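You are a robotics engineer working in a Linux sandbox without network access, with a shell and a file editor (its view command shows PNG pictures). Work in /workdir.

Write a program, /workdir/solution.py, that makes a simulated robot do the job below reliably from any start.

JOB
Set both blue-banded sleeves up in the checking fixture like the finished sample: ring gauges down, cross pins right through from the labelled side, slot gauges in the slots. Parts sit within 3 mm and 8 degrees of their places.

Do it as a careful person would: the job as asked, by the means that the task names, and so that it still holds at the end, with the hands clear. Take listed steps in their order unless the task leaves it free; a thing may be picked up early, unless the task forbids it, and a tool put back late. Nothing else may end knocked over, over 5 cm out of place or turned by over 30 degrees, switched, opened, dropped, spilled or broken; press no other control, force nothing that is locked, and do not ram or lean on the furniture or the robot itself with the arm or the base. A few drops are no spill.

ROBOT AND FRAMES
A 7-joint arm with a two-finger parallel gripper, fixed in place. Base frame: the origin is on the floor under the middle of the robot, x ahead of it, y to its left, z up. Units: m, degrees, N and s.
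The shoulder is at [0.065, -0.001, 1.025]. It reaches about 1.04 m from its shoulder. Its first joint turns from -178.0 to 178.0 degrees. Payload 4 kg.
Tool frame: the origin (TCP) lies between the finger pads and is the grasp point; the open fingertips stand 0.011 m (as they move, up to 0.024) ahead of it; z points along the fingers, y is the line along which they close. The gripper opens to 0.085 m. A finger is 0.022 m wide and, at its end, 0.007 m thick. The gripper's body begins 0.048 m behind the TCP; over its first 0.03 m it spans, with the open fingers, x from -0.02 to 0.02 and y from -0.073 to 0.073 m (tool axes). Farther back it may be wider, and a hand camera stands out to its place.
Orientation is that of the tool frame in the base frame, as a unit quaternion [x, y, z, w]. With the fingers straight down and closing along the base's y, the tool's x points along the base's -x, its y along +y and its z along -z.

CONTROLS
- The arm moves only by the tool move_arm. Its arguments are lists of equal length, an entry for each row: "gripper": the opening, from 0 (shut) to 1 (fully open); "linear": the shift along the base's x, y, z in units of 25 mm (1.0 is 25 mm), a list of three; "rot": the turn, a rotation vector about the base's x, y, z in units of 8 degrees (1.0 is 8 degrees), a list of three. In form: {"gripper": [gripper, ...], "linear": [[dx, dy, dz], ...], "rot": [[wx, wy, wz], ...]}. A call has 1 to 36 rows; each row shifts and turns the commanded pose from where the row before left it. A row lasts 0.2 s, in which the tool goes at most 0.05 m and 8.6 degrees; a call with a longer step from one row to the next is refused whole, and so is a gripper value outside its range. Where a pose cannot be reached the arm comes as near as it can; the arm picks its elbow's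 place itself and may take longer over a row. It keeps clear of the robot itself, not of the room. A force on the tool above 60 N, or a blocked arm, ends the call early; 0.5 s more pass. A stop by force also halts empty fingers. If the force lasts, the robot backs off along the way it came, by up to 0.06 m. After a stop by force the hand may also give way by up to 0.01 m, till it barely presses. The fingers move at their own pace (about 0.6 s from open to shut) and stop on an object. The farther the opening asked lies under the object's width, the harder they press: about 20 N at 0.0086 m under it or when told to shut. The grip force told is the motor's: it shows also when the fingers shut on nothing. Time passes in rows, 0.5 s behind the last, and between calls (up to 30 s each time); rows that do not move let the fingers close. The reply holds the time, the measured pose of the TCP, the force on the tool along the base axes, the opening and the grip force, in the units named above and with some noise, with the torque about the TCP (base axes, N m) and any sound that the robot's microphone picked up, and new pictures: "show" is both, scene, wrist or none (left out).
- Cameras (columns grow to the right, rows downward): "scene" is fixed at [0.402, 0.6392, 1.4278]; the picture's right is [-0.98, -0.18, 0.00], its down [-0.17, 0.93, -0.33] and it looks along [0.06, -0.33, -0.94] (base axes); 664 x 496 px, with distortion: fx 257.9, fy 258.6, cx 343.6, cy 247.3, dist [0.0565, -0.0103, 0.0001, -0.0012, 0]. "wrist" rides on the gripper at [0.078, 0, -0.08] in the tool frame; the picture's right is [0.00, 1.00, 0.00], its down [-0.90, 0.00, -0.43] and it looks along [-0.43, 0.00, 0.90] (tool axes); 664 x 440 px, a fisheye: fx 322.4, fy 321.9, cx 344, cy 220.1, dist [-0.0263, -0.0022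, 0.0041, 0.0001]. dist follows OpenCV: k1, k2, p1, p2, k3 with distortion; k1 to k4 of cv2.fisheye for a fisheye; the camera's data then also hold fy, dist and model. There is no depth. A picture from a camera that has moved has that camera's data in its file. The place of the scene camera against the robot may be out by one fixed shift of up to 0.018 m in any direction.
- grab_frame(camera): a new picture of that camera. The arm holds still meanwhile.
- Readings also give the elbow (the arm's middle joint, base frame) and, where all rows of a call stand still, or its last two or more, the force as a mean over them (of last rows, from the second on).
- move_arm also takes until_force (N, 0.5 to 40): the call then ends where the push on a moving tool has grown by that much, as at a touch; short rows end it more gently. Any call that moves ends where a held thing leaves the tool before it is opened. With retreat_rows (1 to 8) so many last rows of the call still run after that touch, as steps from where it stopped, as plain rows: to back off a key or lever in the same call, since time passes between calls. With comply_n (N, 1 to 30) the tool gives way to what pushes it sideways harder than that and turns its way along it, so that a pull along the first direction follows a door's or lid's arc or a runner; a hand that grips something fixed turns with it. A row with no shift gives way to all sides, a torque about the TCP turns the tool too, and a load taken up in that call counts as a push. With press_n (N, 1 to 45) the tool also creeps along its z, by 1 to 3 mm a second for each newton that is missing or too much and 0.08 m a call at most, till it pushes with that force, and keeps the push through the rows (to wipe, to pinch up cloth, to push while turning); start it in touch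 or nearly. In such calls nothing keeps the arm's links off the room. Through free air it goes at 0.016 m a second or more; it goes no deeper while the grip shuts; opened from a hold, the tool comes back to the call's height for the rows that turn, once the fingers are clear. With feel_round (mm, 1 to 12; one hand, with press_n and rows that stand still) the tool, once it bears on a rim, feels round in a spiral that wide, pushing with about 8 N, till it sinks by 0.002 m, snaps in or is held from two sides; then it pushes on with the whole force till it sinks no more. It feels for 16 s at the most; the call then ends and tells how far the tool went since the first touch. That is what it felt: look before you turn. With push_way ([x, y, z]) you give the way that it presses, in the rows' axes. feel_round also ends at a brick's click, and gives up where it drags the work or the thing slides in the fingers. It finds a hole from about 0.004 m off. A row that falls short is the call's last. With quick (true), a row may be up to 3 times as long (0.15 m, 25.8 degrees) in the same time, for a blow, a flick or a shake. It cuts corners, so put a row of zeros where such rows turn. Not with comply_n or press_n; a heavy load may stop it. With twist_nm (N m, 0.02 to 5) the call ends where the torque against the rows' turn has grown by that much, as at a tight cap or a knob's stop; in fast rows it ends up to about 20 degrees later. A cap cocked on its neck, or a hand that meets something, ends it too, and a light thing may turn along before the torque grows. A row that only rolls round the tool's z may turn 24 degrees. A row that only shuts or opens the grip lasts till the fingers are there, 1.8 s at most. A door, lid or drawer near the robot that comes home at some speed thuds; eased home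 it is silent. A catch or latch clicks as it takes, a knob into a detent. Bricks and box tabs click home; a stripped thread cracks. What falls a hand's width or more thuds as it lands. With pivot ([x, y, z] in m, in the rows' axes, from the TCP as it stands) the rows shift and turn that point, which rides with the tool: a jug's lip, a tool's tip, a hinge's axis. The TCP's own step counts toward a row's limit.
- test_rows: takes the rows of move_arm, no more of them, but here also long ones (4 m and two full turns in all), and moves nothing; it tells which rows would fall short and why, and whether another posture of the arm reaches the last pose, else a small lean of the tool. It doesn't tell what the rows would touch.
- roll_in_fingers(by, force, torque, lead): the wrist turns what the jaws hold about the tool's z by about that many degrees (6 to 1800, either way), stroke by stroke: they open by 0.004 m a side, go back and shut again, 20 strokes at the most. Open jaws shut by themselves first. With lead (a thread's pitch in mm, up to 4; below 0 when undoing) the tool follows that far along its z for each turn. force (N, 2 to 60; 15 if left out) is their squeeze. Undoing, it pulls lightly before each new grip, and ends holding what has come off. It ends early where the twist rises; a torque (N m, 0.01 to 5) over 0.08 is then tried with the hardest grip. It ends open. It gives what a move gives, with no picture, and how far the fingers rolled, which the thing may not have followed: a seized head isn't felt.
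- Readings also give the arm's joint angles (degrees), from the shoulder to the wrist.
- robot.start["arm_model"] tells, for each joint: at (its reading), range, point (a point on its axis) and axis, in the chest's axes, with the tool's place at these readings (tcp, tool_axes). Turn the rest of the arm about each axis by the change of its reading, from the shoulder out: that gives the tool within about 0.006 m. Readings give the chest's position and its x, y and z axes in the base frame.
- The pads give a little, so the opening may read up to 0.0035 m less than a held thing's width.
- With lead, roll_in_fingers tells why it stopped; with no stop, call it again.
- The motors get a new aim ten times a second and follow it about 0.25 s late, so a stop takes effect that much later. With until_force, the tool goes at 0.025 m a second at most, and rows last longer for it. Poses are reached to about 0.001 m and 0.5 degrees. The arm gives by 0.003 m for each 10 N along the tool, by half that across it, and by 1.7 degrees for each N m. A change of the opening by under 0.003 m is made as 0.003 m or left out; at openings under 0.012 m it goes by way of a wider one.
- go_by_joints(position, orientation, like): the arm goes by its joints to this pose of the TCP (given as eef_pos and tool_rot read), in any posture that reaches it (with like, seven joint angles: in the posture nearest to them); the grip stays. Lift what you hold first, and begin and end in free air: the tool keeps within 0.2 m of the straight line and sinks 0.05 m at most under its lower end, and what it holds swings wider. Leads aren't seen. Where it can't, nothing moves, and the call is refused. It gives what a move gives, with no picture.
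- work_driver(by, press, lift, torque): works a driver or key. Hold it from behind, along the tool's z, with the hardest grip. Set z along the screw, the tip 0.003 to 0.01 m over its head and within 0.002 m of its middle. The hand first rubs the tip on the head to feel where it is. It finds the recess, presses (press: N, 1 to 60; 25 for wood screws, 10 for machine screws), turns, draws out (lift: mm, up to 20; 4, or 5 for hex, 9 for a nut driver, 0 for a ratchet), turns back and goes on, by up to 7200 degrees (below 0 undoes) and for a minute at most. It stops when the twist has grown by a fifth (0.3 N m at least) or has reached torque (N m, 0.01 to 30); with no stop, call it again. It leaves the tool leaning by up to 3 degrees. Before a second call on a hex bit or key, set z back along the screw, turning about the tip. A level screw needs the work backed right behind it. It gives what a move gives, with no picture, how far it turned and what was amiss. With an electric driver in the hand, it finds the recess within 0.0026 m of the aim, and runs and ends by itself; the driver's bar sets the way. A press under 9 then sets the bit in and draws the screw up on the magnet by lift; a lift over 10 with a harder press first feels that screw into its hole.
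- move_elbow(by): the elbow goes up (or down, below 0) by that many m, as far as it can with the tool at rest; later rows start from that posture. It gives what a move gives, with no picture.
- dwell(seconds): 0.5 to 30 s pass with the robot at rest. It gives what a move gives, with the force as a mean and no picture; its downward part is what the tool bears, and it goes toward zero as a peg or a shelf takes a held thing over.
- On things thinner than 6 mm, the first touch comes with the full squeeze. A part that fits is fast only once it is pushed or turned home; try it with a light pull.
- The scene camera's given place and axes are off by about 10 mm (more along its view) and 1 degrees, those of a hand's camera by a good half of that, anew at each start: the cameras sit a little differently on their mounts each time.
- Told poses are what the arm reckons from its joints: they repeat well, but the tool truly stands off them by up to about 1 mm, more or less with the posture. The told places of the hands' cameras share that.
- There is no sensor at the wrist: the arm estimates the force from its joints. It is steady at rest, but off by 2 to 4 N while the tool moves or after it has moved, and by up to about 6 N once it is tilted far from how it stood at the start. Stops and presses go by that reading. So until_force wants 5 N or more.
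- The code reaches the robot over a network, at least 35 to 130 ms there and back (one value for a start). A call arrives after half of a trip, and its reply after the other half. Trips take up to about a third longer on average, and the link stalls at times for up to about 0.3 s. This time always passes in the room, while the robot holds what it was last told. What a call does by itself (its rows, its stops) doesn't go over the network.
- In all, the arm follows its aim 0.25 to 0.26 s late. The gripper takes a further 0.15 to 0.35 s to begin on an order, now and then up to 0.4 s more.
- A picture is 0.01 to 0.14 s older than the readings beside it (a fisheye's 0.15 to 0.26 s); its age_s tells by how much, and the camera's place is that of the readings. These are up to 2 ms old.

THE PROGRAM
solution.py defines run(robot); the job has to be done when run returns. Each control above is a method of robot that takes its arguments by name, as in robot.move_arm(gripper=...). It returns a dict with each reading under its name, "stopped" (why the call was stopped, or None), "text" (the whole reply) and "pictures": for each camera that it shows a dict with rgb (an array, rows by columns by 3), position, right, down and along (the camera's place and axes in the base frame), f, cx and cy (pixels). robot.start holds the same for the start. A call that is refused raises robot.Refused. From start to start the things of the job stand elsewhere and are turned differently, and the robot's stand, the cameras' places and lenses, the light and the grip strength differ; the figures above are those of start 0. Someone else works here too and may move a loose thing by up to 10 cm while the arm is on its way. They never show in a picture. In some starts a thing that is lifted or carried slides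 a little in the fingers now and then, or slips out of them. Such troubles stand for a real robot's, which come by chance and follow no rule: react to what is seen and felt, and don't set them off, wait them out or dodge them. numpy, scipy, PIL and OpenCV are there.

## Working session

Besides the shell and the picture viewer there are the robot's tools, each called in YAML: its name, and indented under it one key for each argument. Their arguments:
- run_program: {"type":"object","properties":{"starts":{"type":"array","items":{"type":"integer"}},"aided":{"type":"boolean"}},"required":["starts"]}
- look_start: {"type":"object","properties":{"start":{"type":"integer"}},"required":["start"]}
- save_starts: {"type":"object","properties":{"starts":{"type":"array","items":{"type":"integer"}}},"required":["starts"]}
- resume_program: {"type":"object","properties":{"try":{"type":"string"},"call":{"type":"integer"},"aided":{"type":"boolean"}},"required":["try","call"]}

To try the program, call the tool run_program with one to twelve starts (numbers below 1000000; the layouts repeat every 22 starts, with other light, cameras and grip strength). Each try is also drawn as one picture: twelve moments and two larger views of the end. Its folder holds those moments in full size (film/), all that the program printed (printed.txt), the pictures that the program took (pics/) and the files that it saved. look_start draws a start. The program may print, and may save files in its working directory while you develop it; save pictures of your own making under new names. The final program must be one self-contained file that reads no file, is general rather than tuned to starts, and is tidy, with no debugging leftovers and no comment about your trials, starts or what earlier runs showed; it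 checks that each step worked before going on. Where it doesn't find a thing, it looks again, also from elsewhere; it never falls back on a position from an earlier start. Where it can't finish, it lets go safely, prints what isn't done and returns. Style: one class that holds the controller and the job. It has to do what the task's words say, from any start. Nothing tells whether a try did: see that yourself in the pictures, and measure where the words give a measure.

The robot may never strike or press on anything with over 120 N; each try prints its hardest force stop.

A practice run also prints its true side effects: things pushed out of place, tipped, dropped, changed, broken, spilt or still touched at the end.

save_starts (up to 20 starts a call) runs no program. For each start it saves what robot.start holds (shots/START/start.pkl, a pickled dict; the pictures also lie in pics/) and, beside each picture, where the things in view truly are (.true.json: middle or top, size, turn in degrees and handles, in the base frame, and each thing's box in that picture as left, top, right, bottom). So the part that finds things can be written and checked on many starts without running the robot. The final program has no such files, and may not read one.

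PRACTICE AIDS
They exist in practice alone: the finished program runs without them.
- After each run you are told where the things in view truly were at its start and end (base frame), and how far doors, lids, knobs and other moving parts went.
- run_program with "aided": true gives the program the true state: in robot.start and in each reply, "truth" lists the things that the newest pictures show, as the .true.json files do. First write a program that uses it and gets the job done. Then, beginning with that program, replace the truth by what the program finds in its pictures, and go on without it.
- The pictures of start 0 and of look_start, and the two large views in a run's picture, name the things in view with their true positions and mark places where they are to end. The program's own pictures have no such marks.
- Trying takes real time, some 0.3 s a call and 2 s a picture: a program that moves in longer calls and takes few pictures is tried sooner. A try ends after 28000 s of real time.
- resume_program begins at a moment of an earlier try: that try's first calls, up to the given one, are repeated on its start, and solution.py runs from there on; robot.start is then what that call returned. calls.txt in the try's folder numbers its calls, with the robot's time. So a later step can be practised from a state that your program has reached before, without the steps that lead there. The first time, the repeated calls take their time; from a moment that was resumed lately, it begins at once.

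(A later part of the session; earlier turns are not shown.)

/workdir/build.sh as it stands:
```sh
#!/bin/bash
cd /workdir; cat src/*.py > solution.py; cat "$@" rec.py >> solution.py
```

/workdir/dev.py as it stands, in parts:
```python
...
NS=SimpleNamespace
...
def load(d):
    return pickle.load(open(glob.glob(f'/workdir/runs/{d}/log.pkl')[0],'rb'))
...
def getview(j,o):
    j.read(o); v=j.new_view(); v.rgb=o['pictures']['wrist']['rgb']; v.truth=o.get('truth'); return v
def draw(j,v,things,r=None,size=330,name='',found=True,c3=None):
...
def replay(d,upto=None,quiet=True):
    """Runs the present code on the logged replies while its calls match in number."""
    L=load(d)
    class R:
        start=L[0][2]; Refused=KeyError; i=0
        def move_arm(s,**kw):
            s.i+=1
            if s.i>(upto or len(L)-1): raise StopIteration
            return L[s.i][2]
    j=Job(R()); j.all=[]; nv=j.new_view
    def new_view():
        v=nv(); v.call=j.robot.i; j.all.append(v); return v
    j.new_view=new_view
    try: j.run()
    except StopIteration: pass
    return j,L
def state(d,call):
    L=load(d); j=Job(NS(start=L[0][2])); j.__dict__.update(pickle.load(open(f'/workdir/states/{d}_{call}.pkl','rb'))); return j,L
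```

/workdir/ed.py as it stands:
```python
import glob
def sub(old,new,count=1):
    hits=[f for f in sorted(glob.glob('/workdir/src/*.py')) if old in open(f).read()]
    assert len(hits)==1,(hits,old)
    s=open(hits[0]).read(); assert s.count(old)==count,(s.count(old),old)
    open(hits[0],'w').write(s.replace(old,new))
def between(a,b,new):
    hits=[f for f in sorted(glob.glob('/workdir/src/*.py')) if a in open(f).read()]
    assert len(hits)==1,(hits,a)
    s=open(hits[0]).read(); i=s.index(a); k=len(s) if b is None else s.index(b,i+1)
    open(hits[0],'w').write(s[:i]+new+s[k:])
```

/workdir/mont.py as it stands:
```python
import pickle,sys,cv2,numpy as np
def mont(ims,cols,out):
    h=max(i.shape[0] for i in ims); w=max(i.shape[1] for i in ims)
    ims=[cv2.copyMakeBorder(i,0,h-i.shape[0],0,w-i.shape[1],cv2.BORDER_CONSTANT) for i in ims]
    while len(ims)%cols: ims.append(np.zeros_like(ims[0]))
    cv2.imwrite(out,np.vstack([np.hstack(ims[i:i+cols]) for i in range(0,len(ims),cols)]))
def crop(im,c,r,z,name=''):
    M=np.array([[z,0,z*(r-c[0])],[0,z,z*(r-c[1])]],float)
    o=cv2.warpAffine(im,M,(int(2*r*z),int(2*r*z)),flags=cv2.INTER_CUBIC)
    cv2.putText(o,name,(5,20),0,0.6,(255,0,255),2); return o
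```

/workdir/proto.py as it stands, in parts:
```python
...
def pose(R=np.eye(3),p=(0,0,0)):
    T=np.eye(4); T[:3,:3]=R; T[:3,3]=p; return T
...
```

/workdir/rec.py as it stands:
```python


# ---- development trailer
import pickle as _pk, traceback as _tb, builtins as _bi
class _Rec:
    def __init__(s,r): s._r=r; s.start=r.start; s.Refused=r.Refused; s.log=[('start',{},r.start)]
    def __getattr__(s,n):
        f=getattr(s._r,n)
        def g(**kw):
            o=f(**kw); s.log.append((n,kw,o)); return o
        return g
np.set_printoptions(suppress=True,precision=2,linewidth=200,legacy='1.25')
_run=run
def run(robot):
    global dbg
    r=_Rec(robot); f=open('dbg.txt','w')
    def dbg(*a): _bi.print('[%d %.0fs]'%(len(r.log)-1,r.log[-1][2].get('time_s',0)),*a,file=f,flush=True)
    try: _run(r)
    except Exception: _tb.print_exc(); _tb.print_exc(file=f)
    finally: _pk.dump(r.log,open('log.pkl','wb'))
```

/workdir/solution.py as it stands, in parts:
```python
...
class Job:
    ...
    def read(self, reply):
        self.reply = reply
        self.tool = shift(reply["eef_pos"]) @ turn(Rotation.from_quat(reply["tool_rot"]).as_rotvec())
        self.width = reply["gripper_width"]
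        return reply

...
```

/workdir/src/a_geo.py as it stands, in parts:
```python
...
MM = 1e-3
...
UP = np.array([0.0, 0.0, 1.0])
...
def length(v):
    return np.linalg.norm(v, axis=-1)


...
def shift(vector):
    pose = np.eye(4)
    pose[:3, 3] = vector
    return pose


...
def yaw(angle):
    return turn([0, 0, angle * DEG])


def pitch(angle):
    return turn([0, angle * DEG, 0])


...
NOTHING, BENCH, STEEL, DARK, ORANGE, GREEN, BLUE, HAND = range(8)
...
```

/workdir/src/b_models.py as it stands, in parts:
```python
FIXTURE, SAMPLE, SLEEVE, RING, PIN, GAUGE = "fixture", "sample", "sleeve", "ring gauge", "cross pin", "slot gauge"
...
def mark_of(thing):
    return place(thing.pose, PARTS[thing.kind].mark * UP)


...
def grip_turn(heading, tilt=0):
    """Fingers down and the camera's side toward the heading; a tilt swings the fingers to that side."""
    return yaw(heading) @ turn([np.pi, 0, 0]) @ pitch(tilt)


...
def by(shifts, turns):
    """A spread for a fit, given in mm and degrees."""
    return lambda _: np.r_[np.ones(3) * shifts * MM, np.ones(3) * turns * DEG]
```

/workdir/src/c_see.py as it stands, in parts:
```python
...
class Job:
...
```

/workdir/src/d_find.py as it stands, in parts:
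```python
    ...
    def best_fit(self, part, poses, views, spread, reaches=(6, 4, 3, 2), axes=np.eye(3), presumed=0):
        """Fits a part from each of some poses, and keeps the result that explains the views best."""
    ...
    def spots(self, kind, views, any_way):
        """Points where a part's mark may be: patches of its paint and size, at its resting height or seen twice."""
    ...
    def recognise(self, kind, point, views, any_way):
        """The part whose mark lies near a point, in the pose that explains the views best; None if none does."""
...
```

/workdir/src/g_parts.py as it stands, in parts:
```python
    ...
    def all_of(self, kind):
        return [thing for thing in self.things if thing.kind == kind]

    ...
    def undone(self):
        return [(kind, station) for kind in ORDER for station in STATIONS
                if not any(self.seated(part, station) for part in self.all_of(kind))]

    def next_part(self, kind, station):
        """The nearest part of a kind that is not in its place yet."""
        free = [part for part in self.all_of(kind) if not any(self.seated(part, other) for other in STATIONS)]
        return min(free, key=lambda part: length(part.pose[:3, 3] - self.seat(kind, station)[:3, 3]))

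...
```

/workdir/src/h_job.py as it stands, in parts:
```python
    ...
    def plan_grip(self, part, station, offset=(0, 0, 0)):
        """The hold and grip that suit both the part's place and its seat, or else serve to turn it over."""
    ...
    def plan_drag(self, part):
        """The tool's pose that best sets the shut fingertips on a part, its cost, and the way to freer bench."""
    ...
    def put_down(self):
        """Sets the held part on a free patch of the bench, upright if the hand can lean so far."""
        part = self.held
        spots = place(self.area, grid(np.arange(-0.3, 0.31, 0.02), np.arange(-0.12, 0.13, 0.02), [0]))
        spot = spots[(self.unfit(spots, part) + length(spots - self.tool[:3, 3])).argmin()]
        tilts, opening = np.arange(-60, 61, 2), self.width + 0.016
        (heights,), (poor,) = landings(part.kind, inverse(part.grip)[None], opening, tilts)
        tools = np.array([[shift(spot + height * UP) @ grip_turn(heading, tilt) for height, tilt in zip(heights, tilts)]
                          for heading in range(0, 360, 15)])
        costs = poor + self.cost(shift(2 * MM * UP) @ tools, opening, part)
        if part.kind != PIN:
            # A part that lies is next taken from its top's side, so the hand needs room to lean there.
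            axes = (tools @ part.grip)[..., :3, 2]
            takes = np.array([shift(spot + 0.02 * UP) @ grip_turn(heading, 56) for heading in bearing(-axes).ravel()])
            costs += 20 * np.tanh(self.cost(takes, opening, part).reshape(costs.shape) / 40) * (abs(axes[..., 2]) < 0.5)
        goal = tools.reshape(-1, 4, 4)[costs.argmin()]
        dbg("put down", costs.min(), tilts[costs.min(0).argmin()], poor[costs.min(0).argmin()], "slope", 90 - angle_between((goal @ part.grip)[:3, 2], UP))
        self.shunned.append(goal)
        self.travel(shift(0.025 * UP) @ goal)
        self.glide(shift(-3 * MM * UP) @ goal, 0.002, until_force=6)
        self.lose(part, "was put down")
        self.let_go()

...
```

```bash
cd /workdir && python - <<'EOF'
from ed import *
sub('shift(spot + 0.02 * UP) @ grip_turn(heading, 56)','shift(spot + 0.03 * UP) @ grip_turn(heading, 54)')
EOF
time python t_turn.py | tail -n +2 | cut -c1-220 | grep -v -E "pin|ring"
```

```text
[ 0.4  -0.    0.74]
slot gauge -13 0 slope -13 h21 c14 t65 | -> 84 drop -0 | slope 90 h21 c0 t1 | SEAT
slot gauge -13 90 slope -13 h21 c11 t62 | -> 84 drop -0 | slope 90 h21 c0 t1 | SEAT
slot gauge -13 180 slope -13 h9 c0 t80 | -> 0 drop -0 | slope -13 h21 c22 t73 | -> 84 drop -0 | slope 90 h21 c0 t1 | SEAT
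slot gauge -13 270 slope -13 h21 c11 t62 | -> 84 drop -0 | slope 90 h21 c0 t1 | SEAT
slot gauge -90 0 slope -90 h9 c2 t83 | -> -2 drop -0 | slope -13 h21 c10 t61 | -> 84 drop -0 | slope 90 h21 c0 t1 | SEAT
slot gauge 44 0 slope 44 h21 c4 t5 | SEAT
slot gauge 44 90 slope 44 h21 c4 t5 | SEAT
slot gauge 44 180 slope 44 h21 c3 t54 | -> 84 drop -0 | slope 90 h21 c0 t1 | SEAT
slot gauge 44 270 slope 44 h21 c4 t5 | SEAT
sleeve 0 0 slope 0 h42 c3 t13 | SEAT
sleeve 0 90 slope 0 h42 c9 t14 | SEAT
sleeve 0 180 slope 0 h14 c3 t84 | -> -2 drop -0 | slope 0 h42 c6 t16 | SEAT
sleeve 0 270 slope 0 h42 c9 t14 | SEAT
sleeve -90 0 slope -90 h14 c2 t86 | -> -2 drop -0 | slope 0 h42 c8 t14 | SEAT
[0.73 0.19 0.74]
slot gauge -13 0 slope -13 h9 c12 t92 | -> 0 drop -0 | slope -13 h21 c11 t63 | -> 84 drop -0 | slope 90 h21 c0 t1 | SEAT
slot gauge -13 90 slope -13 h9 c4 t84 | -> -2 drop -0 | slope -13 h21 c22 t73 | -> 84 drop -0 | slope 90 h21 c0 t1 | SEAT
slot gauge -13 180 slope -13 h9 c9 t89 | -> 68 drop 2 | slope 90 h21 c0 t1 | SEAT
slot gauge -13 270 slope -13 h21 c18 t69 | -> 87 drop -0 | slope 90 h21 c0 t1 | SEAT
sleeve 0 0 slope 0 h29 c27 t107 | -> -0 drop -0 | slope 0 h42 c9 t14 | SEAT
sleeve 0 90 slope 0 h42 c62 t72 | SEAT
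sleeve 0 180 slope 0 h42 c24 t34 | SEAT
sleeve 0 270 slope 0 h42 c8 t17 | SEAT
real	1m9.690s
user	1m8.787s
sys	0m1.092s
```

```bash
cd /workdir && cat > t_smoke.py <<'EOF'
from dev import *
import dev
def D(*a): print('   ',*a)
class Stop(Exception): pass
for run_,call in (('020_start25',393),('020_start25',44),('020_start22',172),('020_start22',302),('020_start32',342)):
    j,L=state(run_,call)
    globals()['dbg']=D; Job.plan_grip.__globals__['dbg']=D
    kind,station=j.undone()[0]
    print(run_,call,kind,station,'held',j.held is not None,[ (t.kind,(mark_of(t)*1000).round(),t.pose[2,2].round(2)) for t in j.all_of(kind)])
    if not j.all_of(kind) or j.held: continue
    part=j.next_part(kind,station)
    t=time.time()
    plan=j.plan_grip(part,station); touch,cost,way=j.plan_drag(part); p2=j.plan_grip(part,station,way)
    print('gain',plan.cost-p2.cost-cost/2,time.time()-t)
EOF
python t_smoke.py 2>&1 | cut -c1-220; python - <<'EOF'
import os; os.chdir('/workdir')
from dev import *
t=time.time(); j,L=replay('019_start14',40); print(j.undone(), time.time()-t)
EOF
```

```text
020_start25 393 cross pin left held False [('cross pin', array([589., 235., 745.]), np.float64(0.0)), ('cross pin', array([458., 461., 745.]), np.float64(-0.0))]
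    plan cross pin 11.0 11.7 open 0.041999999999999996 0.0 lean 18.0 heading -41.0
    drag plan 0.032164250350263685 [45  0] [-0.05 -0.05  0.  ]
    plan cross pin 0.7 0.7 open 0.041999999999999996 0.0 lean 0.0 heading -40.0
gain 10.268628880826478 3.3044817447662354
020_start25 44 sleeve left held False [('sleeve', array([769., 229., 761.]), np.float64(1.0)), ('sleeve', array([416., 499., 753.]), np.float64(0.0))]
    plan sleeve 28.8 31.3 open 0.056 0.042 lean 60.0 heading 58.0
    drag plan 0.04242352068662546 [60  0] [-0.03 -0.06  0.  ]
    plan sleeve 23.9 33.1 open 0.056 0.042 lean 35.0 heading 58.0
gain 4.828941954641049 2.3941197395324707
020_start22 172 cross pin left held False [('cross pin', array([472., 259., 744.]), np.float64(0.0)), ('cross pin', array([495., 455., 744.]), np.float64(-0.0))]
    plan cross pin 11.2 11.6 open 0.041999999999999996 0.0 lean 15.0 heading -83.0
    drag plan 0.009820514384332565 [45  0] [-0.07  0.    0.  ]
    plan cross pin 1.3 1.6 open 0.041999999999999996 0.0 lean 0.0 heading -83.0
gain 9.96153239583309 3.254558563232422
020_start22 302 slot gauge left held False [('slot gauge', array([501., 118., 756.]), np.float64(1.0)), ('slot gauge', array([818., 471., 749.]), np.float64(-0.29))]
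    plan slot gauge 54.1 134.1 open 0.056 0.009000000000000001 lean 33.0 heading 15.0
    drag plan 54.612059575250406 [ 0 50] [0.   0.04 0.  ]
    plan slot gauge 17.9 99.0 open 0.056 0.009000000000000001 lean 45.0 heading 25.0
gain 8.878026853400801 2.290025234222412
020_start32 342 slot gauge right held False [('slot gauge', array([401., 471., 822.]), np.float64(1.0))]
Traceback (most recent call last):
  File "/workdir/t_smoke.py", line 11, in <module>
    part=j.next_part(kind,station)
  File "<string>", line 1069, in next_part
ValueError: min() iterable argument is empty
[('sleeve', 'right'), ('ring gauge', 'left'), ('ring gauge', 'right'), ('cross pin', 'left'), ('cross pin', 'right'), ('slot gauge', 'left'), ('slot gauge', 'right')] 22.212195873260498
```

```bash
cd /workdir && ./build.sh x_drop.py && python -c "import ast;ast.parse(open('solution.py').read())"
```

```text
(no output)
```

run_program:
  starts: [24,25,22,26,29,33]

```text
start 24: the program ran to its end; ended at 1157 s after 528 calls; force stops 0; side effects: none; picture: runs/021_start24/film.png
truly, at the start (base frame, m): ring gauge middle [0.616, 0.464, 0.744], turned -17.0 degrees; blue-banded sleeve middle [0.515, 0.639, 0.764], turned 15.0 degrees; cross pin middle [0.379, 0.543, 0.743], turned 113.0 degrees; slot gauge middle [0.367, 0.662, 0.75], turned -50.0 degrees; ring gauge middle [0.569, 0.263, 0.744], turned -50.0 degrees; blue-banded sleeve middle [0.529, 0.053, 0.764], turned 64.0 degrees; cross pin middle [0.326, 0.369, 0.743], turned 161.0 degrees; slot gauge middle [0.427, 0.093, 0.75], turned -45.0 degrees; bore plug middle [0.595, 0.15, 0.753], turned 180.0 degrees; setting master middle [0.61, -0.09, 0.765], turned 180.0 degrees; bore plug middle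 [0.615, 0.185, 0.753], turned 180.0 degrees; comparator head middle [0.813, 0.05, 0.922], slid to 0.0003 (shut 0.0, open 0.042); pulse button middle [0.705, 0.242, 0.81], slid to -0.0 (shut 0.0, open 0.004); demagnetiser power switch middle [0.78, 0.242, 0.816], turned to 0.0 degrees (shut 0.0, open 60.0); comparator power button middle [0.792, -0.056, 0.79], slid to -0.0 (shut 0.0, open 0.004); comparator zero button middle [0.792, -0.112, 0.79], slid to -0.0 (shut 0.0, open 0.004)
truly, at the end (base frame, m): ring gauge middle [0.454, 0.42, 0.76], turned -1.0 degrees; blue-banded sleeve middle [0.454, 0.42, 0.78], turned -90.0 degrees; cross pin middle [0.439, 0.421, 0.788], turned 88.0 degrees; slot gauge middle [0.452, 0.32, 0.817], turned -93.0 degrees; ring gauge middle [0.451, 0.32, 0.76], turned -57.0 degrees; blue-banded sleeve middle [0.452, 0.32, 0.78], turned 88.0 degrees; cross pin middle [0.437, 0.321, 0.788], turned -93.0 degrees; slot gauge middle [0.453, 0.42, 0.817], turned 0.0 degrees; checking fixture middle [0.452, 0.37, 0.768], turned -91.0 degrees; bore plug middle [0.595, 0.15, 0.753], turned 180.0 degrees; bore plug middle [0.615, 0.185, 0.753], turned 180.0 degrees; pulse button middle [0.705, 0.242, 0.81], slid to -0.0 (shut 0.0, open 0.004)
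truly, parts that move: comparator head slides from 0 (shut) to 42 (open) mm: 0.3 at the start, 0.3 to 0.3 on the way, 0.3 at the end; pulse button slides from 0 (shut) to 4 (open) mm: -0 at the start, -0 to -0 on the way, -0 at the end; demagnetiser power switch turns from 0 (shut) to 60 (open) degrees: 0 at the start, 0 to 0 on the way, 0 at the end; comparator power button slides from 0 (shut) to 4 (open) mm: -0 at the start, -0 to -0 on the way, -0 at the end; comparator zero button slides from 0 (shut) to 4 (open) mm: -0 at the start, -0 to -0 on the way, -0 at the end; vice jaw slides from 0 (shut) to 36 (open) mm: 0 at the start, 0 to 0 on the way, 0 at the end; vice crank turns from 0 (shut) to 3240 (open) degrees: 0 at the start, 0 to 0 on the way, 0 at the end; parts scale tare button slides from 0 (shut) to 2 (open) mm: -0 at the start, -0 to -0 on the way, -0 at the end
Both sleeves are set up.

start 25: the program ran to its end; ended at 412 s after 150 calls; force stops 0; side effects: none; picture: runs/021_start25/film.png
truly, at the start (base frame, m): ring gauge middle [0.466, 0.553, 0.744], turned 39.0 degrees; blue-banded sleeve middle [0.318, 0.611, 0.764], turned 38.0 degrees; cross pin middle [0.475, 0.325, 0.743], turned 162.0 degrees; slot gauge middle [0.315, 0.474, 0.75], turned -78.0 degrees; ring gauge middle [0.663, 0.324, 0.744], turned -51.0 degrees; blue-banded sleeve middle [0.77, 0.229, 0.764], turned 64.0 degrees; cross pin middle [0.596, 0.255, 0.743], turned -19.0 degrees; slot gauge middle [0.676, 0.239, 0.75], turned -46.0 degrees; checking fixture middle [0.551, 0.439, 0.768], turned -45.0 degrees
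truly, at the end (base frame, m): ring gauge middle [0.482, 0.528, 0.754], turned 29.0 degrees; blue-banded sleeve middle [0.516, 0.474, 0.78], turned -44.0 degrees; cross pin middle [0.475, 0.325, 0.743], turned 162.0 degrees; slot gauge middle [0.315, 0.474, 0.75], turned -78.0 degrees; ring gauge middle [0.663, 0.324, 0.744], turned -51.0 degrees; blue-banded sleeve middle [0.586, 0.403, 0.78], turned 135.0 degrees; cross pin middle [0.596, 0.255, 0.743], turned -19.0 degrees; slot gauge middle [0.676, 0.239, 0.75], turned -46.0 degrees; comparator head middle [1.034, 0.469, 0.922], slid to 0.0003 (shut 0.0, open 0.042); bore plug middle [0.81, 0.386, 0.753], turned -135.0 degrees; bore plug middle [0.799, 0.424, 0.753], turned -135.0 degrees; pulse button middle [0.822, 0.528, 0.81], slid to -0.0 (shut 0.0, open 0.004); setting master middle [0.99, 0.226, 0.765], turned -135.0 degrees; demagnetiser power switch middle [0.875, 0.581, 0.816], turned to 0.0 degrees (shut 0.0, open 60.0); comparator power button middle [1.095, 0.379, 0.79], slid to -0.0 (shut 0.0, open 0.004); comparator zero button middle [1.134, 0.34, 0.79], slid to -0.0 (shut 0.0, open 0.004)
truly, parts that move: pulse button slides from 0 (shut) to 4 (open) mm: -0 at the start, -0 to -0 on the way, -0 at the end; demagnetiser power switch turns from 0 (shut) to 60 (open) degrees: 0 at the start, 0 to 0 on the way, 0 at the end; vice jaw slides from 0 (shut) to 36 (open) mm: 0 at the start, 0 to 0 on the way, 0 at the end; vice crank turns from 0 (shut) to 3240 (open) degrees: 0 at the start, 0 to 0 on the way, 0 at the end; comparator head slides from 0 (shut) to 42 (open) mm: 0.3 at the start, 0.3 to 0.3 on the way, 0.3 at the end; comparator power button slides from 0 (shut) to 4 (open) mm: -0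 at the start, -0 to -0 on the way, -0 at the end; parts scale tare button slides from 0 (shut) to 2 (open) mm: -0 at the start, -0 to -0 on the way, -0 at the end; comparator zero button slides from 0 (shut) to 4 (open) mm: -0 at the start, -0 to -0 on the way, -0 at the end
Giving up: a ring gauge was not found.
Not done: left ring gauge, right ring gauge, left cross pin, right cross pin, left slot gauge, right slot gauge.

start 22: the program ran to its end; ended at 564 s after 247 calls; force stops 0; side effects: check pin0 on the floor; picture: runs/021_start22/film.png
truly, at the start (base frame, m): ring gauge middle [0.498, 0.533, 0.744], turned -131.0 degrees; blue-banded sleeve middle [0.594, 0.659, 0.764], turned 119.0 degrees; cross pin middle [0.437, 0.398, 0.743], turned 143.0 degrees; slot gauge middle [0.413, 0.577, 0.75], turned 73.0 degrees; ring gauge middle [0.737, 0.265, 0.744], turned -157.0 degrees; blue-banded sleeve middle [0.446, 0.023, 0.764], turned 140.0 degrees; cross pin middle [0.468, 0.279, 0.743], turned 12.0 degrees; slot gauge middle [0.501, 0.118, 0.75], turned -57.0 degrees; setting master middle [0.71, -0.09, 0.765], turned 180.0 degrees; bore plug middle [0.695, 0.15, 0.753], turned 180.0 degrees; bore plug middle [0.715, 0.185, 0.753], turned 180.0 degrees; pulse button middle [0.805, 0.242, 0.81], slid to -0.0 (shut 0.0, open 0.004); comparator head middle [0.913, 0.05, 0.922], slid to 0.0003 (shut 0.0, open 0.042); checking fixture middle [0.55, 0.37, 0.768], turned -90.0 degrees
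truly, at the end (base frame, m): ring gauge middle [0.55, 0.42, 0.76], turned -93.0 degrees; blue-banded sleeve middle [0.55, 0.42, 0.78], turned -91.0 degrees; cross pin middle [0.217, 0.522, 0.008], turned -19.0 degrees; slot gauge middle [0.413, 0.577, 0.75], turned 73.0 degrees; ring gauge middle [0.55, 0.32, 0.76], turned 112.0 degrees; blue-banded sleeve middle [0.55, 0.32, 0.78], turned -179.0 degrees; cross pin middle [0.468, 0.279, 0.743], turned 12.0 degrees; slot gauge middle [0.501, 0.118, 0.75], turned -57.0 degrees; comparator head middle [0.913, 0.05, 0.922], slid to 0.0003 (shut 0.0, open 0.042); bore plug middle [0.695, 0.15, 0.753], turned 180.0 degrees; setting master middle [0.71, -0.09, 0.765], turned 180.0 degrees; bore plug middle [0.715, 0.185, 0.753], turned 180.0 degrees; pulse button middle [0.805, 0.242, 0.81], slid to -0.0 (shut 0.0, open 0.004); comparator power button middle [0.892, -0.056, 0.79], slid to -0.0 (shut 0.0, open 0.004); demagnetiser power switch middle [0.88, 0.242, 0.816], turned to 0.0 degrees (shut 0.0, open 60.0); comparator zero button middle [0.892, -0.112, 0.79], slid to -0.0 (shut 0.0, open 0.004)
truly, parts that move: pulse button slides from 0 (shut) to 4 (open) mm: -0 at the start, -0 to -0 on the way, -0 at the end; comparator head slides from 0 (shut) to 42 (open) mm: 0.3 at the start, 0.3 to 0.3 on the way, 0.3 at the end; demagnetiser power switch turns from 0 (shut) to 60 (open) degrees: 0 at the start, 0 to 0 on the way, 0 at the end; vice jaw slides from 0 (shut) to 36 (open) mm: 0 at the start, 0 to 0 on the way, 0 at the end; vice crank turns from 0 (shut) to 3240 (open) degrees: 0 at the start, 0 to 0 on the way, 0 at the end; parts scale tare button slides from 0 (shut) to 2 (open) mm: -0 at the start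, -0 to -0 on the way, -0 at the end; comparator power button slides from 0 (shut) to 4 (open) mm: -0 at the start, -0 to -0 on the way, -0 at the end; comparator zero button slides from 0 (shut) to 4 (open) mm: -0 at the start, -0 to -0 on the way, -0 at the end
Giving up: a cross pin was not found.
Not done: left cross pin, right cross pin, left slot gauge, right slot gauge.

start 26: the program ran to its end; ended at 572 s after 268 calls; force stops 0; side effects: check pin1 on the floor; picture: runs/021_start26/film.png
truly, at the start (base frame, m): ring gauge middle [0.435, 0.306, 0.744], turned -41.0 degrees; blue-banded sleeve middle [0.488, 0.483, 0.764], turned -82.0 degrees; cross pin middle [0.507, 0.197, 0.743], turned -27.0 degrees; slot gauge middle [0.343, 0.359, 0.75], turned -86.0 degrees; ring gauge middle [0.774, 0.134, 0.744], turned -21.0 degrees; blue-banded sleeve middle [0.867, -0.029, 0.764], turned -107.0 degrees; cross pin middle [0.617, 0.053, 0.743], turned -145.0 degrees; slot gauge middle [0.768, -0.088, 0.75], turned 133.0 degrees; glued sample middle [0.368, 0.496, 0.784], turned -45.0 degrees
truly, at the end (base frame, m): ring gauge middle [0.588, 0.262, 0.76], turned -45.0 degrees; blue-banded sleeve middle [0.587, 0.262, 0.78], turned 45.0 degrees; cross pin middle [0.576, 0.251, 0.788], turned 143.0 degrees; slot gauge middle [0.343, 0.359, 0.75], turned -86.0 degrees; ring gauge middle [0.657, 0.192, 0.76], turned -19.0 degrees; blue-banded sleeve middle [0.657, 0.191, 0.78], turned -45.0 degrees; slot gauge middle [0.768, -0.088, 0.75], turned 133.0 degrees; bore plug middle [0.88, 0.173, 0.753], turned -135.0 degrees; bore plug middle [0.87, 0.212, 0.753], turned -135.0 degrees; comparator head middle [1.105,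 0.257, 0.922], slid to 0.0003 (shut 0.0, open 0.042); pulse button middle [0.893, 0.316, 0.81], slid to -0.0 (shut 0.0, open 0.004); setting master middle [1.061, 0.014, 0.765], turned -135.0 degrees; demagnetiser power switch middle [0.946, 0.369, 0.816], turned to 0.0 degrees (shut 0.0, open 60.0); comparator power button middle [1.165, 0.167, 0.79], slid to -0.0 (shut 0.0, open 0.004); checking fixture middle [0.622, 0.226, 0.768], turned -45.0 degrees; comparator zero button middle [1.205, 0.127, 0.79], slid to -0.0 (shut 0.0, open 0.004)
truly, parts that move: pulse button slides from 0 (shut) to 4 (open) mm: -0 at the start, -0 to -0 on the way, -0 at the end; vice jaw slides from 0 (shut) to 36 (open) mm: 0 at the start, 0 to 0 on the way, 0 at the end; demagnetiser power switch turns from 0 (shut) to 60 (open) degrees: 0 at the start, 0 to 0 on the way, 0 at the end; vice crank turns from 0 (shut) to 3240 (open) degrees: 0 at the start, 0 to 0 on the way, 0 at the end; comparator head slides from 0 (shut) to 42 (open) mm: 0.3 at the start, 0.3 to 0.3 on the way, 0.3 at the end; comparator power button slides from 0 (shut) to 4 (open) mm: -0 at the start, -0 to -0 on the way, -0 at the end; comparator zero button slides from 0 (shut) to 4 (open) mm: -0 at the start, -0 to -0 on the way, -0 at the end; parts scale tare button slides from 0 (shut) to 2 (open) mm: -0 at the start, -0 to -0 on the way, -0 at the end
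Giving up: a cross pin was not found.
Not done: right cross pin, left slot gauge, right slot gauge.

start 29: the program ran to its end; ended at 1369 s after 555 calls; force stops 0; side effects: none; picture: runs/021_start29/film.png
truly, at the start (base frame, m): ring gauge middle [0.643, 0.441, 0.744], turned -12.0 degrees; blue-banded sleeve middle [0.338, 0.418, 0.764], turned -153.0 degrees; cross pin middle [0.407, 0.271, 0.743], turned -32.0 degrees; slot gauge middle [0.429, 0.384, 0.75], turned -178.0 degrees; ring gauge middle [0.715, 0.258, 0.744], turned 133.0 degrees; blue-banded sleeve middle [0.819, 0.047, 0.764], turned -107.0 degrees; cross pin middle [0.577, 0.109, 0.743], turned 147.0 degrees; slot gauge middle [0.711, 0.145, 0.75], turned -167.0 degrees; checking fixture middle [0.587, 0.262, 0.768], turned -45.0 degrees; glued sample middle [0.333, 0.531, 0.784], turned -45.0 degrees; pulse button middle [0.858, 0.352, 0.81], slid to -0.0 (shut 0.0, open 0.004)
truly, at the end (base frame, m): ring gauge middle [0.623, 0.226, 0.76], turned -71.0 degrees; blue-banded sleeve middle [0.552, 0.297, 0.78], turned 45.0 degrees; cross pin middle [0.541, 0.286, 0.788], turned 134.0 degrees; slot gauge middle [0.623, 0.226, 0.817], turned -136.0 degrees; ring gauge middle [0.552, 0.297, 0.76], turned 168.0 degrees; blue-banded sleeve middle [0.623, 0.226, 0.78], turned -136.0 degrees; cross pin middle [0.612, 0.215, 0.788], turned -42.0 degrees; slot gauge middle [0.552, 0.298, 0.817], turned 134.0 degrees; checking fixture middle [0.587, 0.262, 0.768], turned -45.0 degrees; bore plug middle [0.845, 0.209, 0.753], turned -135.0 degrees; bore plug middle [0.834, 0.248, 0.753], turned -135.0 degrees; pulse button middle [0.858, 0.352, 0.81], slid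 to -0.0 (shut 0.0, open 0.004)
truly, parts that move: pulse button slides from 0 (shut) to 4 (open) mm: -0 at the start, -0 to -0 on the way, -0 at the end; demagnetiser power switch turns from 0 (shut) to 60 (open) degrees: 0 at the start, 0 to 0 on the way, 0 at the end; vice jaw slides from 0 (shut) to 36 (open) mm: 0 at the start, 0 to 0 on the way, 0 at the end; vice crank turns from 0 (shut) to 3240 (open) degrees: 0 at the start, 0 to 0 on the way, 0 at the end; comparator head slides from 0 (shut) to 42 (open) mm: 0.3 at the start, 0.3 to 0.3 on the way, 0.3 at the end; comparator power button slides from 0 (shut) to 4 (open) mm: -0 at the start, -0 to -0 on the way, -0 at the end; parts scale tare button slides from 0 (shut) to 2 (open) mm: -0 at the start, -0 to -0 on the way, -0 at the end
Both sleeves are set up.

start 33: the program ran to its end; ended at 657 s after 269 calls; force stops 0; side effects: check pin1 on the floor; check ring0 was dropped, not set down; check pin1 was dropped, not set down; check sleeve0 was dropped, not set down; picture: runs/021_start33/film.png
truly, at the start (base frame, m): ring gauge middle [0.695, 0.373, 0.744], turned -147.0 degrees; blue-banded sleeve middle [0.431, 0.35, 0.764], turned 0.0 degrees; cross pin middle [0.409, 0.165, 0.743], turned 52.0 degrees; slot gauge middle [0.34, 0.271, 0.75], turned -118.0 degrees; ring gauge middle [0.748, 0.06, 0.744], turned -134.0 degrees; blue-banded sleeve middle [0.84, 0.05, 0.764], turned 37.0 degrees; cross pin middle [0.639, 0.013, 0.743], turned 135.0 degrees; slot gauge middle [0.725, -0.045, 0.75], turned 131.0 degrees; checking fixture middle [0.622, 0.156, 0.768], turned -45.0 degrees; glued sample middle [0.368, 0.425, 0.784], turned -45.0 degrees; vice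 jaw middle [0.543, 0.574, 0.784], slid to 0.0 (shut 0.0, open 0.036)
truly, at the end (base frame, m): ring gauge middle [0.658, 0.12, 0.76], turned 149.0 degrees; blue-banded sleeve middle [0.587, 0.191, 0.78], turned -44.0 degrees; cross pin middle [0.576, 0.18, 0.788], turned 133.0 degrees; slot gauge middle [0.34, 0.271, 0.75], turned -118.0 degrees; ring gauge middle [0.587, 0.191, 0.76], turned 28.0 degrees; blue-banded sleeve middle [0.658, 0.12, 0.78], turned -45.0 degrees; slot gauge middle [0.725, -0.045, 0.75], turned 131.0 degrees; bore plug middle [0.88, 0.103, 0.753], turned -135.0 degrees; bore plug middle [0.87, 0.142, 0.753], turned -135.0 degrees; comparator head middle [1.105, 0.186, 0.922], slid to 0.0003 (shut 0.0, open 0.042); pulse button middle [0.893, 0.246, 0.81], slid to -0.0 (shut 0.0, open 0.004); setting master middle [1.061, -0.056, 0.765], turned -135.0 degrees; demagnetiser power switch middle [0.946, 0.299, 0.816], turned to 0.0 degrees (shut 0.0, open 60.0); comparator power button middle [1.165, 0.096, 0.79], slid to -0.0 (shut 0.0, open 0.004); checking fixture middle [0.622, 0.156, 0.768], turned -45.0 degrees; comparator zero button middle [1.205, 0.057, 0.79], slid to -0.0 (shut 0.0, open 0.004)
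truly, parts that move: vice jaw slides from 0 (shut) to 36 (open) mm: 0 at the start, 0 to 0 on the way, 0 at the end; pulse button slides from 0 (shut) to 4 (open) mm: -0 at the start, -0 to -0 on the way, -0 at the end; demagnetiser power switch turns from 0 (shut) to 60 (open) degrees: 0 at the start, 0 to 0 on the way, 0 at the end; vice crank turns from 0 (shut) to 3240 (open) degrees: 0 at the start, 0 to 0 on the way, 0 at the end; comparator head slides from 0 (shut) to 42 (open) mm: 0.3 at the start, 0.3 to 0.3 on the way, 0.3 at the end; comparator power button slides from 0 (shut) to 4 (open) mm: -0 at the start, -0 to -0 on the way, -0 at the end; parts scale tare button slides from 0 (shut) to 2 (open) mm: -0 at the start, -0 to -0 on the way, -0 at the end; comparator zero button slides from 0 (shut) to 4 (open) mm: -0 at the start, -0 to -0 on the way, -0 at the end
Giving up: a cross pin was not found.
Not done: right cross pin, left slot gauge, right slot gauge.
```

```bash
cd /workdir && cat runs/021_start25/dbg.txt | grep -v -E "twist|track|look|\] cal|plate|label" | awk '{n=substr($1,2)+0; if(n>=70) print}' | sed -e 's/  */ /g' | cut -c1-150 | head -70; cat show.py
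```

```text
[73 181s] pushed [0.07 0.56 0.13] [1.2, -0.2, 2.3]
[74 182s] grip sleeve [0.49 0.42] [-0.37 0.26 0.22 0.07 -0.05 0.02] 0.0345
[74 182s] short -0.008007151981015426
[78 189s] inspect sleeve [0.54 0.53] [('right', array([ -0.41, 0.11, 0.05, 0.31, -0.1 , 179.98]))]
[78 189s] plan ring gauge 0.3 0.3 open 0.078 0.009000000000000001 lean 0.0 heading 92.0
[80 195s] hover ring gauge [0.82 0.38] [-0.52 0.98 -0. 0. 0. 0. ]
[84 202s] shut 0.0553 28.0 [ 0.21 -0.29 0.17]
[86 206s] DROP ring gauge [-117.09 14.87 102.12]
[87 207s] TROUBLE a ring gauge was dropped by the harness
[88 208s] stopped None [ -1.16 -0.9 -156.6 ]
[88 208s] unwind [50.0, 78.5, -38.7, 1.2, 34.9, 108.5, 40.6]
[95 222s] find ring gauge [514.37 748.6 735.17] [-0. -0. 1.] [0.38 0.65] True True
[95 222s] find ring gauge [472.93 521.33 769. ] [ 0.94 0.33 -0.09] [0.21 0.53] True True
[95 222s] find ring gauge [ 89.29 318.21 735.17] [0. 0. 1.] [0.06 0.39] True True
[95 222s] find ring gauge [580. 400.66 760.53] [ 0.76 0.56 -0.33] [0.23 0.25] False True
[109 245s] find ring gauge [661.75 330. 751.38] [ 0.1 -0.56 -0.82] [0.49 0.71] False False
[109 245s] find ring gauge [478.58 521.8 763.16] [ 0.27 0.64 -0.72] [0.39 0.64] True True
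[109 245s] find ring gauge [486.38 524.67 735.17] [-0. -0. 1.] [0.33 0.57] True True
[109 245s] find ring gauge [653.97 343.3 768.81] [-0.09 -0.9 -0.44] [0.32 0.54] True False
[109 245s] find ring gauge [486.12 514.68 760.42] [-0.28 0.9 -0.33] [0.3 0.56] False True
[109 245s] find ring gauge [663.97 334.99 759.37] [-0.4 -0.82 -0.4 ] [0.24 0.61] False False
[109 245s] find ring gauge [781.18 519.28 774.09] [-0.49 -0.42 -0.76] [0.48 0.36] False True
[109 245s] find ring gauge [726.82 544.15 801.81] [-0.44 -0.55 -0.71] [0.42 0.36] False True
[109 245s] find ring gauge [798.03 536.34 735.17] [ 0. -0. 1.] [0.35 0.32] True True
[109 245s] find ring gauge [196.55 472.85 735.17] [0. 0. 1.] [0.18 0.48] True True
[109 245s] find ring gauge [815.09 519.74 735.17] [0. 0. 1.] [0.27 0.39] True True
[109 245s] find ring gauge [521.41 754.42 735.17] [-0. -0. 1.] [0.24 0.42] True True
[109 245s] find ring gauge [585.84 399.96 744.96] [0.56 0.83 0.05] [0.32 0.43] False True
[109 245s] find ring gauge [649.05 348.41 768.34] [-0.11 -0.91 -0.4 ] [0.27 0.47] True True
[109 245s] find ring gauge [741.47 520.69 814.64] [-0.7 -0.65 -0.29] [0.39 0.35] False True
[109 245s] find ring gauge [795.21 525.97 735.17] [0. 0. 1.] [0.27 0.34] True True
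[109 245s] find ring gauge [501.48 512.04 776.22] [-0.53 -0.4 -0.74] [0.25 0.44] True True
[109 245s] find ring gauge [782.07 492.76 803.26] [-0.54 -0.79 -0.29] [0.37 0.3 ] False True
[109 245s] find ring gauge [571.45 408.79 786.26] [ 0.92 0.39 -0.02] [0.34 0.31] True True
[109 245s] find ring gauge [739.41 576.73 735.17] [-0. -0. 1.] [0.19 0.35] True True
[109 245s] find ring gauge [625.85 349.17 799.65] [ 0.87 0.23 -0.43] [0.24 0.41] False True
[109 245s] find ring gauge [620.57 357.47 777.73] [ 1. 0.04 -0.05] [0.24 0.39] False True
[109 245s] find ring gauge [591.65 383.68 740.32] [ 0.61 0.67 -0.42] [0.35 0.28] False True
[109 245s] find ring gauge [619.84 360.53 791.71] [ 0.94 0.34 -0.02] [0.24 0.39] True True
[109 245s] find ring gauge [583.9 400.53 840.14] [0.95 0.31 0. ] [0.27 0.32] True True
[109 245s] find ring gauge [122.49 533.26 735.17] [0. 0. 1.] [0.06 0.43] True True
[109 245s] find ring gauge [593.06 390.1 844.84] [ 0.44 0.89 -0.09] [0.25 0.33] True True
[109 245s] find ring gauge [241.86 888.07 735.17] [-0. 0. 1.] [0.08 0.39] True True
[109 245s] find ring gauge [ 48.66 610.09 735.17] [0. 0. 1.] [0.08 0.38] True True
[109 245s] find ring gauge [552.52 440.42 827.62] [ 0.93 0.37 -0.01] [0.27 0.27] True True
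[109 245s] find ring gauge [556.76 437.18 806.7 ] [ 0.96 0.29 -0.02] [0.25 0.27] True True
[109 245s] find ring gauge [614.74 388.73 735.17] [-0. 0. 1.] [0.25 0.15] True True
[109 245s] find ring gauge [451.08 563.65 833.4 ] [-0.45 -0.77 -0.46] [0.16 0.3 ] False True
[121 296s] find ring gauge [477.47 532.11 766.85] [ 0.47 -0.27 -0.84] [0.47 0.69] True True
[121 296s] find ring gauge [773.54 513.61 761.9 ] [0.7 0.69 0.21] [0.55 0.37] True True
[121 296s] find ring gauge [743.45 825.5 752.51] [-0.89 0.38 -0.26] [0.48 0.43] False True
[121 296s] find ring gauge [745.49 824.12 749.5 ] [-0.81 0.57 -0.14] [0.46 0.45] False True
[121 296s] find ring gauge [745.58 824.03 749.39] [-0.81 0.57 -0.13] [0.46 0.45] False True
[121 296s] find ring gauge [872.78 584.64 827.54] [ 0.25 -0.9 -0.36] [0.33 0.49] False True
[121 296s] find ring gauge [521.7 839.21 810.14] [-0.37 -0.36 -0.86] [0.28 0.51] False True
[121 296s] find ring gauge [435.31 878.93 812.62] [ 0.43 -0.41 -0.8 ] [0.36 0.41] False True
[121 296s] find ring gauge [741.47 830.11 735.17] [ 0. -0. 1.] [0.37 0.28] True True
[121 296s] find ring gauge [741.31 830.2 735.17] [ 0. -0. 1.] [0.37 0.29] True True
[121 296s] find ring gauge [518.55 755.95 735.17] [-0. 0. 1.] [0.22 0.37] True True
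[121 296s] find ring gauge [1093.41 513.27 735.17] [0. 0. 1.] [0.2 0.39] True True
[121 296s] find ring gauge [447.14 946.57 735.17] [-0. -0. 1.] [0.21 0.36] True True
[121 296s] find ring gauge [497.13 519.27 735.17] [-0. -0. 1.] [0.17 0.39] True True
[121 296s] find ring gauge [760.56 722.29 735.17] [ 0. -0. 1.] [0.11 0.43] True True
[121 296s] find ring gauge [408.79 865.06 735.17] [ 0. -0. 1.] [0.16 0.38] True True
[121 296s] find ring gauge [505. 887.42 735.17] [0. 0. 1.] [0.16 0.37] True True
[121 296s] find ring gauge [776.84 724.4 735.17] [0. 0. 1.] [0.12 0.4 ] True True
[121 296s] find ring gauge [433.36 894.45 720.33] [-0.47 0.12 -0.87] [0.21 0.41] False True
[121 296s] find ring gauge [582.85 403.89 764.9 ] [ 0.9 0.43 -0.1 ] [0.35 0.27] True True
[121 296s] find ring gauge [521.33 868.94 735.17] [ 0. -0. 1.] [0.17 0.34] True True
[121 296s] find ring gauge [ 590.06 1027.2 735.17] [-0. 0. 1.] [0.18 0.31] True True
import pickle,sys,cv2,numpy as np,glob
from mont import *
d=glob.glob('runs/'+sys.argv[1]+'*')[0]
L=pickle.load(open(d+'/log.pkl','rb'))
ims=[]
crop_=len(sys.argv)>3
for i in eval(sys.argv[2]):
    while not L[i][2].get('pictures'): i+=1
    im=L[i][2]['pictures']['wrist']['rgb'][:,:,::-1].copy()
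    if crop_:
        x0,x1,y0,y1,z=eval(sys.argv[3]); im=cv2.resize(im[y0:y1,x0:x1],None,fx=z,fy=z,interpolation=cv2.INTER_CUBIC)
    cv2.putText(im,str(i),(5,20),0,0.6,(255,0,255),2); ims.append(im)
mont(ims,max(1,1400//ims[0].shape[1]),'v/a.png')
```

```bash
cd /workdir && grep -E "^\[(8[6-9]|9[0-9]|10[0-9]) " runs/021_start25/dbg.txt | grep -v find | cut -c1-120; python show.py 021_start25 "[91,93,95,101]"
```

```text
[86 206s] DROP ring gauge [-117.09   14.87  102.12]
[87 207s] TROUBLE a ring gauge was dropped by the harness
[88 208s] stopped None [  -1.16   -0.9  -156.6 ]
[88 208s] unwind [50.0, 78.5, -38.7, 1.2, 34.9, 108.5, 40.6]
[89 212s] look 4.5 [0. 0.] [15  5]
[91 216s] look 6.1 [0. 0.] [ 0 15]
[93 219s] look 3.7 [0. 0.] [0 5]
[95 222s] look 2.1 [0. 0.] [ 0 25]
[97 229s] look 2.0 [0. 0.] [ 0 25]
[99 231s] look 1.9 [0. 0.] [ 0 25]
[101 234s] look 1.8 [0. 0.] [ 0 25]
[103 237s] look 1.9 [0. 0.] [ 0 25]
[105 240s] look 2.0 [0. 0.] [ 0 25]
[107 242s] look 2.1 [0. 0.] [ 0 25]
[109 245s] look 4.4 [0. 0.] [ 0 35]
```

View /workdir/v/a.png

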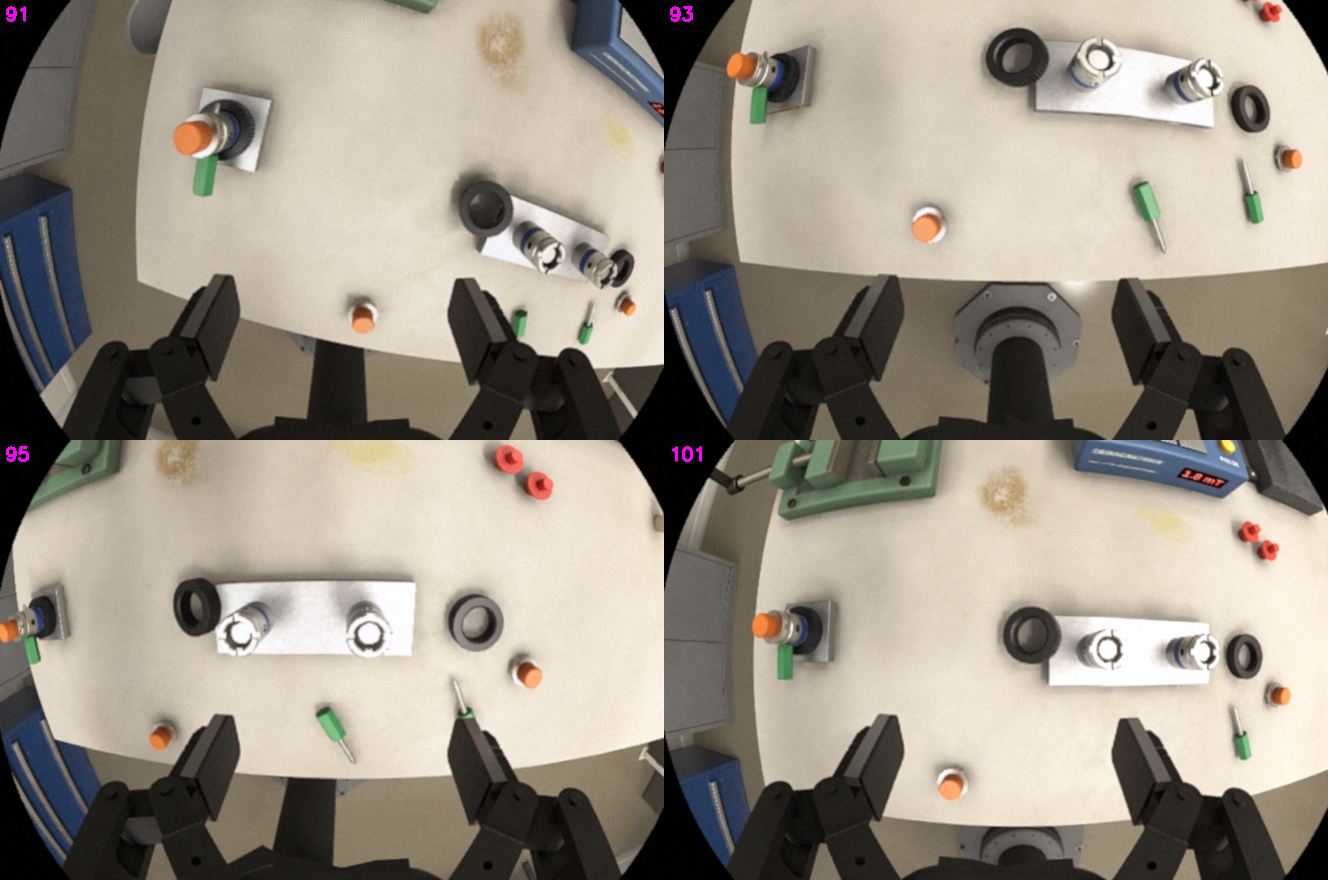

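```bash
cd /workdir && cat mkstate.py; cat > t_ring.py <<'EOF'
from dev import *
L=load('021_start25')
j,_=replay('021_start25',40)
pickle.dump({k:v for k,v in j.__dict__.items() if k not in('robot','all','new_view')},open('states/021_start25_40.pkl','wb'))
print([ (t.kind,(t.pose[:3,3]*1000).round()) for t in j.things])
EOF
python t_ring.py
```

```text
"""mkstate.py RUN CALL...: replays a run with the code that it ran, and saves the Job's state after those calls."""
import sys,pickle,copy,glob,numpy as np
from types import SimpleNamespace as NS
d=sys.argv[1]; calls=sorted(map(int,sys.argv[2:]))
src=open(f'/workdir/runs/{d}/solution.py').read().split('# ---- development trailer')[0]
G={}; exec(src,G); G['dbg']=lambda *a:None
L=pickle.load(open(f'/workdir/runs/{d}/log.pkl','rb'))
class R:
    start=L[0][2]; Refused=KeyError; i=0
    def call(s,**kw):
        if s.i in calls:
            pickle.dump({k:v for k,v in j.__dict__.items() if k!='robot'},open(f'/workdir/states/{d}_{s.i}.pkl','wb')); print('saved',s.i)
        if s.i>=calls[-1]: raise StopIteration
        s.i+=1
        assert 'gripper' not in kw or len(kw['gripper'])==len(L[s.i][1]['gripper']),s.i
        return L[s.i][2]
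    move_arm=go_by_joints=call
init=G['Job'].__init__
def hook(self,r):
    global j; j=self; init(self,r)
G['Job'].__init__=hook
try: G['run'](R())
except StopIteration: passTraceback (most recent call last):
  File "/workdir/t_ring.py", line 3, in <module>
    j,_=replay('021_start25',40)
        ~~~~~~^^^^^^^^^^^^^^^^^^
  File "/workdir/dev.py", line 44, in replay
    try: j.run()
         ~~~~~^^
  File "<string>", line 1395, in run
  File "<string>", line 1379, in attempt
  File "<string>", line 1372, in step
  File "<string>", line 1332, in set_part
  File "<string>", line 1281, in line_up
  File "<string>", line 761, in travel
  File "<string>", line 749, in unwind
AttributeError: 'R' object has no attribute 'go_by_joints'
```

```bash
cd /workdir && sed -i 's/^    j=Job(R()); j.all/    R.go_by_joints=R.move_arm\n    j=Job(R()); j.all/' dev.py && time python mkstate.py 021_start25 89 && cat > t_ring.py <<'EOF'
from dev import *
j,L=state('021_start25',89)
V=[getview(j,L[i][2]) for i in (91,93,95)]
P=j.spots(RING,V,True); print(np.array(P)*1000)
true=np.array([.482,.528,.754])
p=min(P,key=lambda p:length(p-true))
for pt in (p,true):
    r=j.recognise(RING,pt,V,True); print(mark_of(r)*1000,r.pose[:3,2],r.support,r.likeness)
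# brute force
res=[]
for h in range(0,360,30):
  for t in (15,30):
    part=NS(kind=RING,pose=None)
    j.best_fit(part,[shift(true)@yaw(h)@pitch(t)@shift(-9*MM*UP)],V,by(5,10)); res.append((part.support+part.likeness,part))
res.sort(key=lambda x:-x[0])
for s,r in res[:4]: print(mark_of(r)*1000,r.pose[:3,2],r.support,r.likeness)
mont([draw(j,v,[res[0][1]],size=400) for v in V]+[cv2.resize(((v.paints==DARK)*255).astype(np.uint8)[:,:,None].repeat(3,2),(400,400)) for v in V],3,'v/a.png')
EOF
python t_ring.py
```

```text
saved 89
Trouble: the arm was stopped on its way.
Trouble: the arm was stopped on its way.
[('fixture', array([551., 439., 735.])), ('sample', array([304., 714., 736.])), ('sleeve', array([307., 593., 895.])), ('sleeve', array([769., 229., 735.])), ('ring gauge', array([663., 324., 735.])), ('ring gauge', array([466., 553., 735.])), ('cross pin', array([482., 344., 744.])), ('cross pin', array([589., 235., 744.])), ('slot gauge', array([315., 474., 735.])), ('slot gauge', array([676., 239., 735.]))]Traceback (most recent call last):
  File "<string>", line 1022, in hunting_views
  File "<string>", line 1017, in look_round
  File "<string>", line 860, in look_at
  File "<string>", line 758, in travel
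  File "<string>", line 667, in follow
  File "/workdir/mkstate.py", line 13, in call
    if s.i>=calls[-1]: raise StopIteration
                       ^^^^^^^^^^^^^^^^^^^
StopIteration

The above exception was the direct cause of the following exception:

Traceback (most recent call last):
  File "/workdir/mkstate.py", line 22, in <module>
    try: G['run'](R())
         ~~~~~~~~^^^^^
  File "<string>", line 1440, in run
  File "<string>", line 1395, in run
  File "<string>", line 1379, in attempt
  File "<string>", line 1368, in step
  File "<string>", line 1029, in hunt
RuntimeError: generator raised StopIteration

real	0m46.027s
user	0m47.819s
sys	0m0.640s
```

```bash
cd /workdir && sed -i 's/raise StopIteration/raise SystemExit/; s/except StopIteration: pass/except SystemExit: pass/' mkstate.py; cat > t_ring.py <<'EOF'
from dev import *
j,L=state('021_start25',89)
V=[getview(j,L[i][2]) for i in (91,93,95)]
P=j.spots(RING,V,True); print(np.array(P)*1000)
true=np.array([.482,.528,.754])
p=min(P,key=lambda p:length(p-true))
for pt in (p,true):
    r=j.recognise(RING,pt,V,True); print(mark_of(r)*1000,r.pose[:3,2],r.support,r.likeness)
# brute force
res=[]
for h in range(0,360,30):
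  for t in (15,30):
    part=NS(kind=RING,pose=None)
    j.best_fit(part,[shift(true)@yaw(h)@pitch(t)@shift(-9*MM*UP)],V,by(5,10)); res.append((part.support+part.likeness,part))
res.sort(key=lambda x:-x[0])
for s,r in res[:4]: print(mark_of(r)*1000,r.pose[:3,2],r.support,r.likeness)
mont([draw(j,v,[res[0][1]],size=400) for v in V],3,'v/a.png')
EOF
python t_ring.py
```

```text
[[578.92 415.01 774.3 ]
 [667.7  320.52 737.78]]
[586.86 405.66 757.55] [ 0.76  0.56 -0.33] 0.23099641029738732 0.2535885167464115
[481.77 527.87 753.26] [ 0.27 -0.27 -0.92] 0.7550938088462462 0.6755050505050505
[481.69 527.92 753.46] [-0.27  0.27  0.93] 0.7661549774675239 0.684010152284264
[481.69 527.91 753.39] [-0.26  0.27  0.93] 0.7666953016692689 0.6818757921419518
[481.69 527.93 753.45] [-0.27  0.27  0.93] 0.7639097135004908 0.6818757921419518
[481.68 527.91 753.45] [-0.26  0.27  0.93] 0.7608859864052159 0.6831432192648923
```

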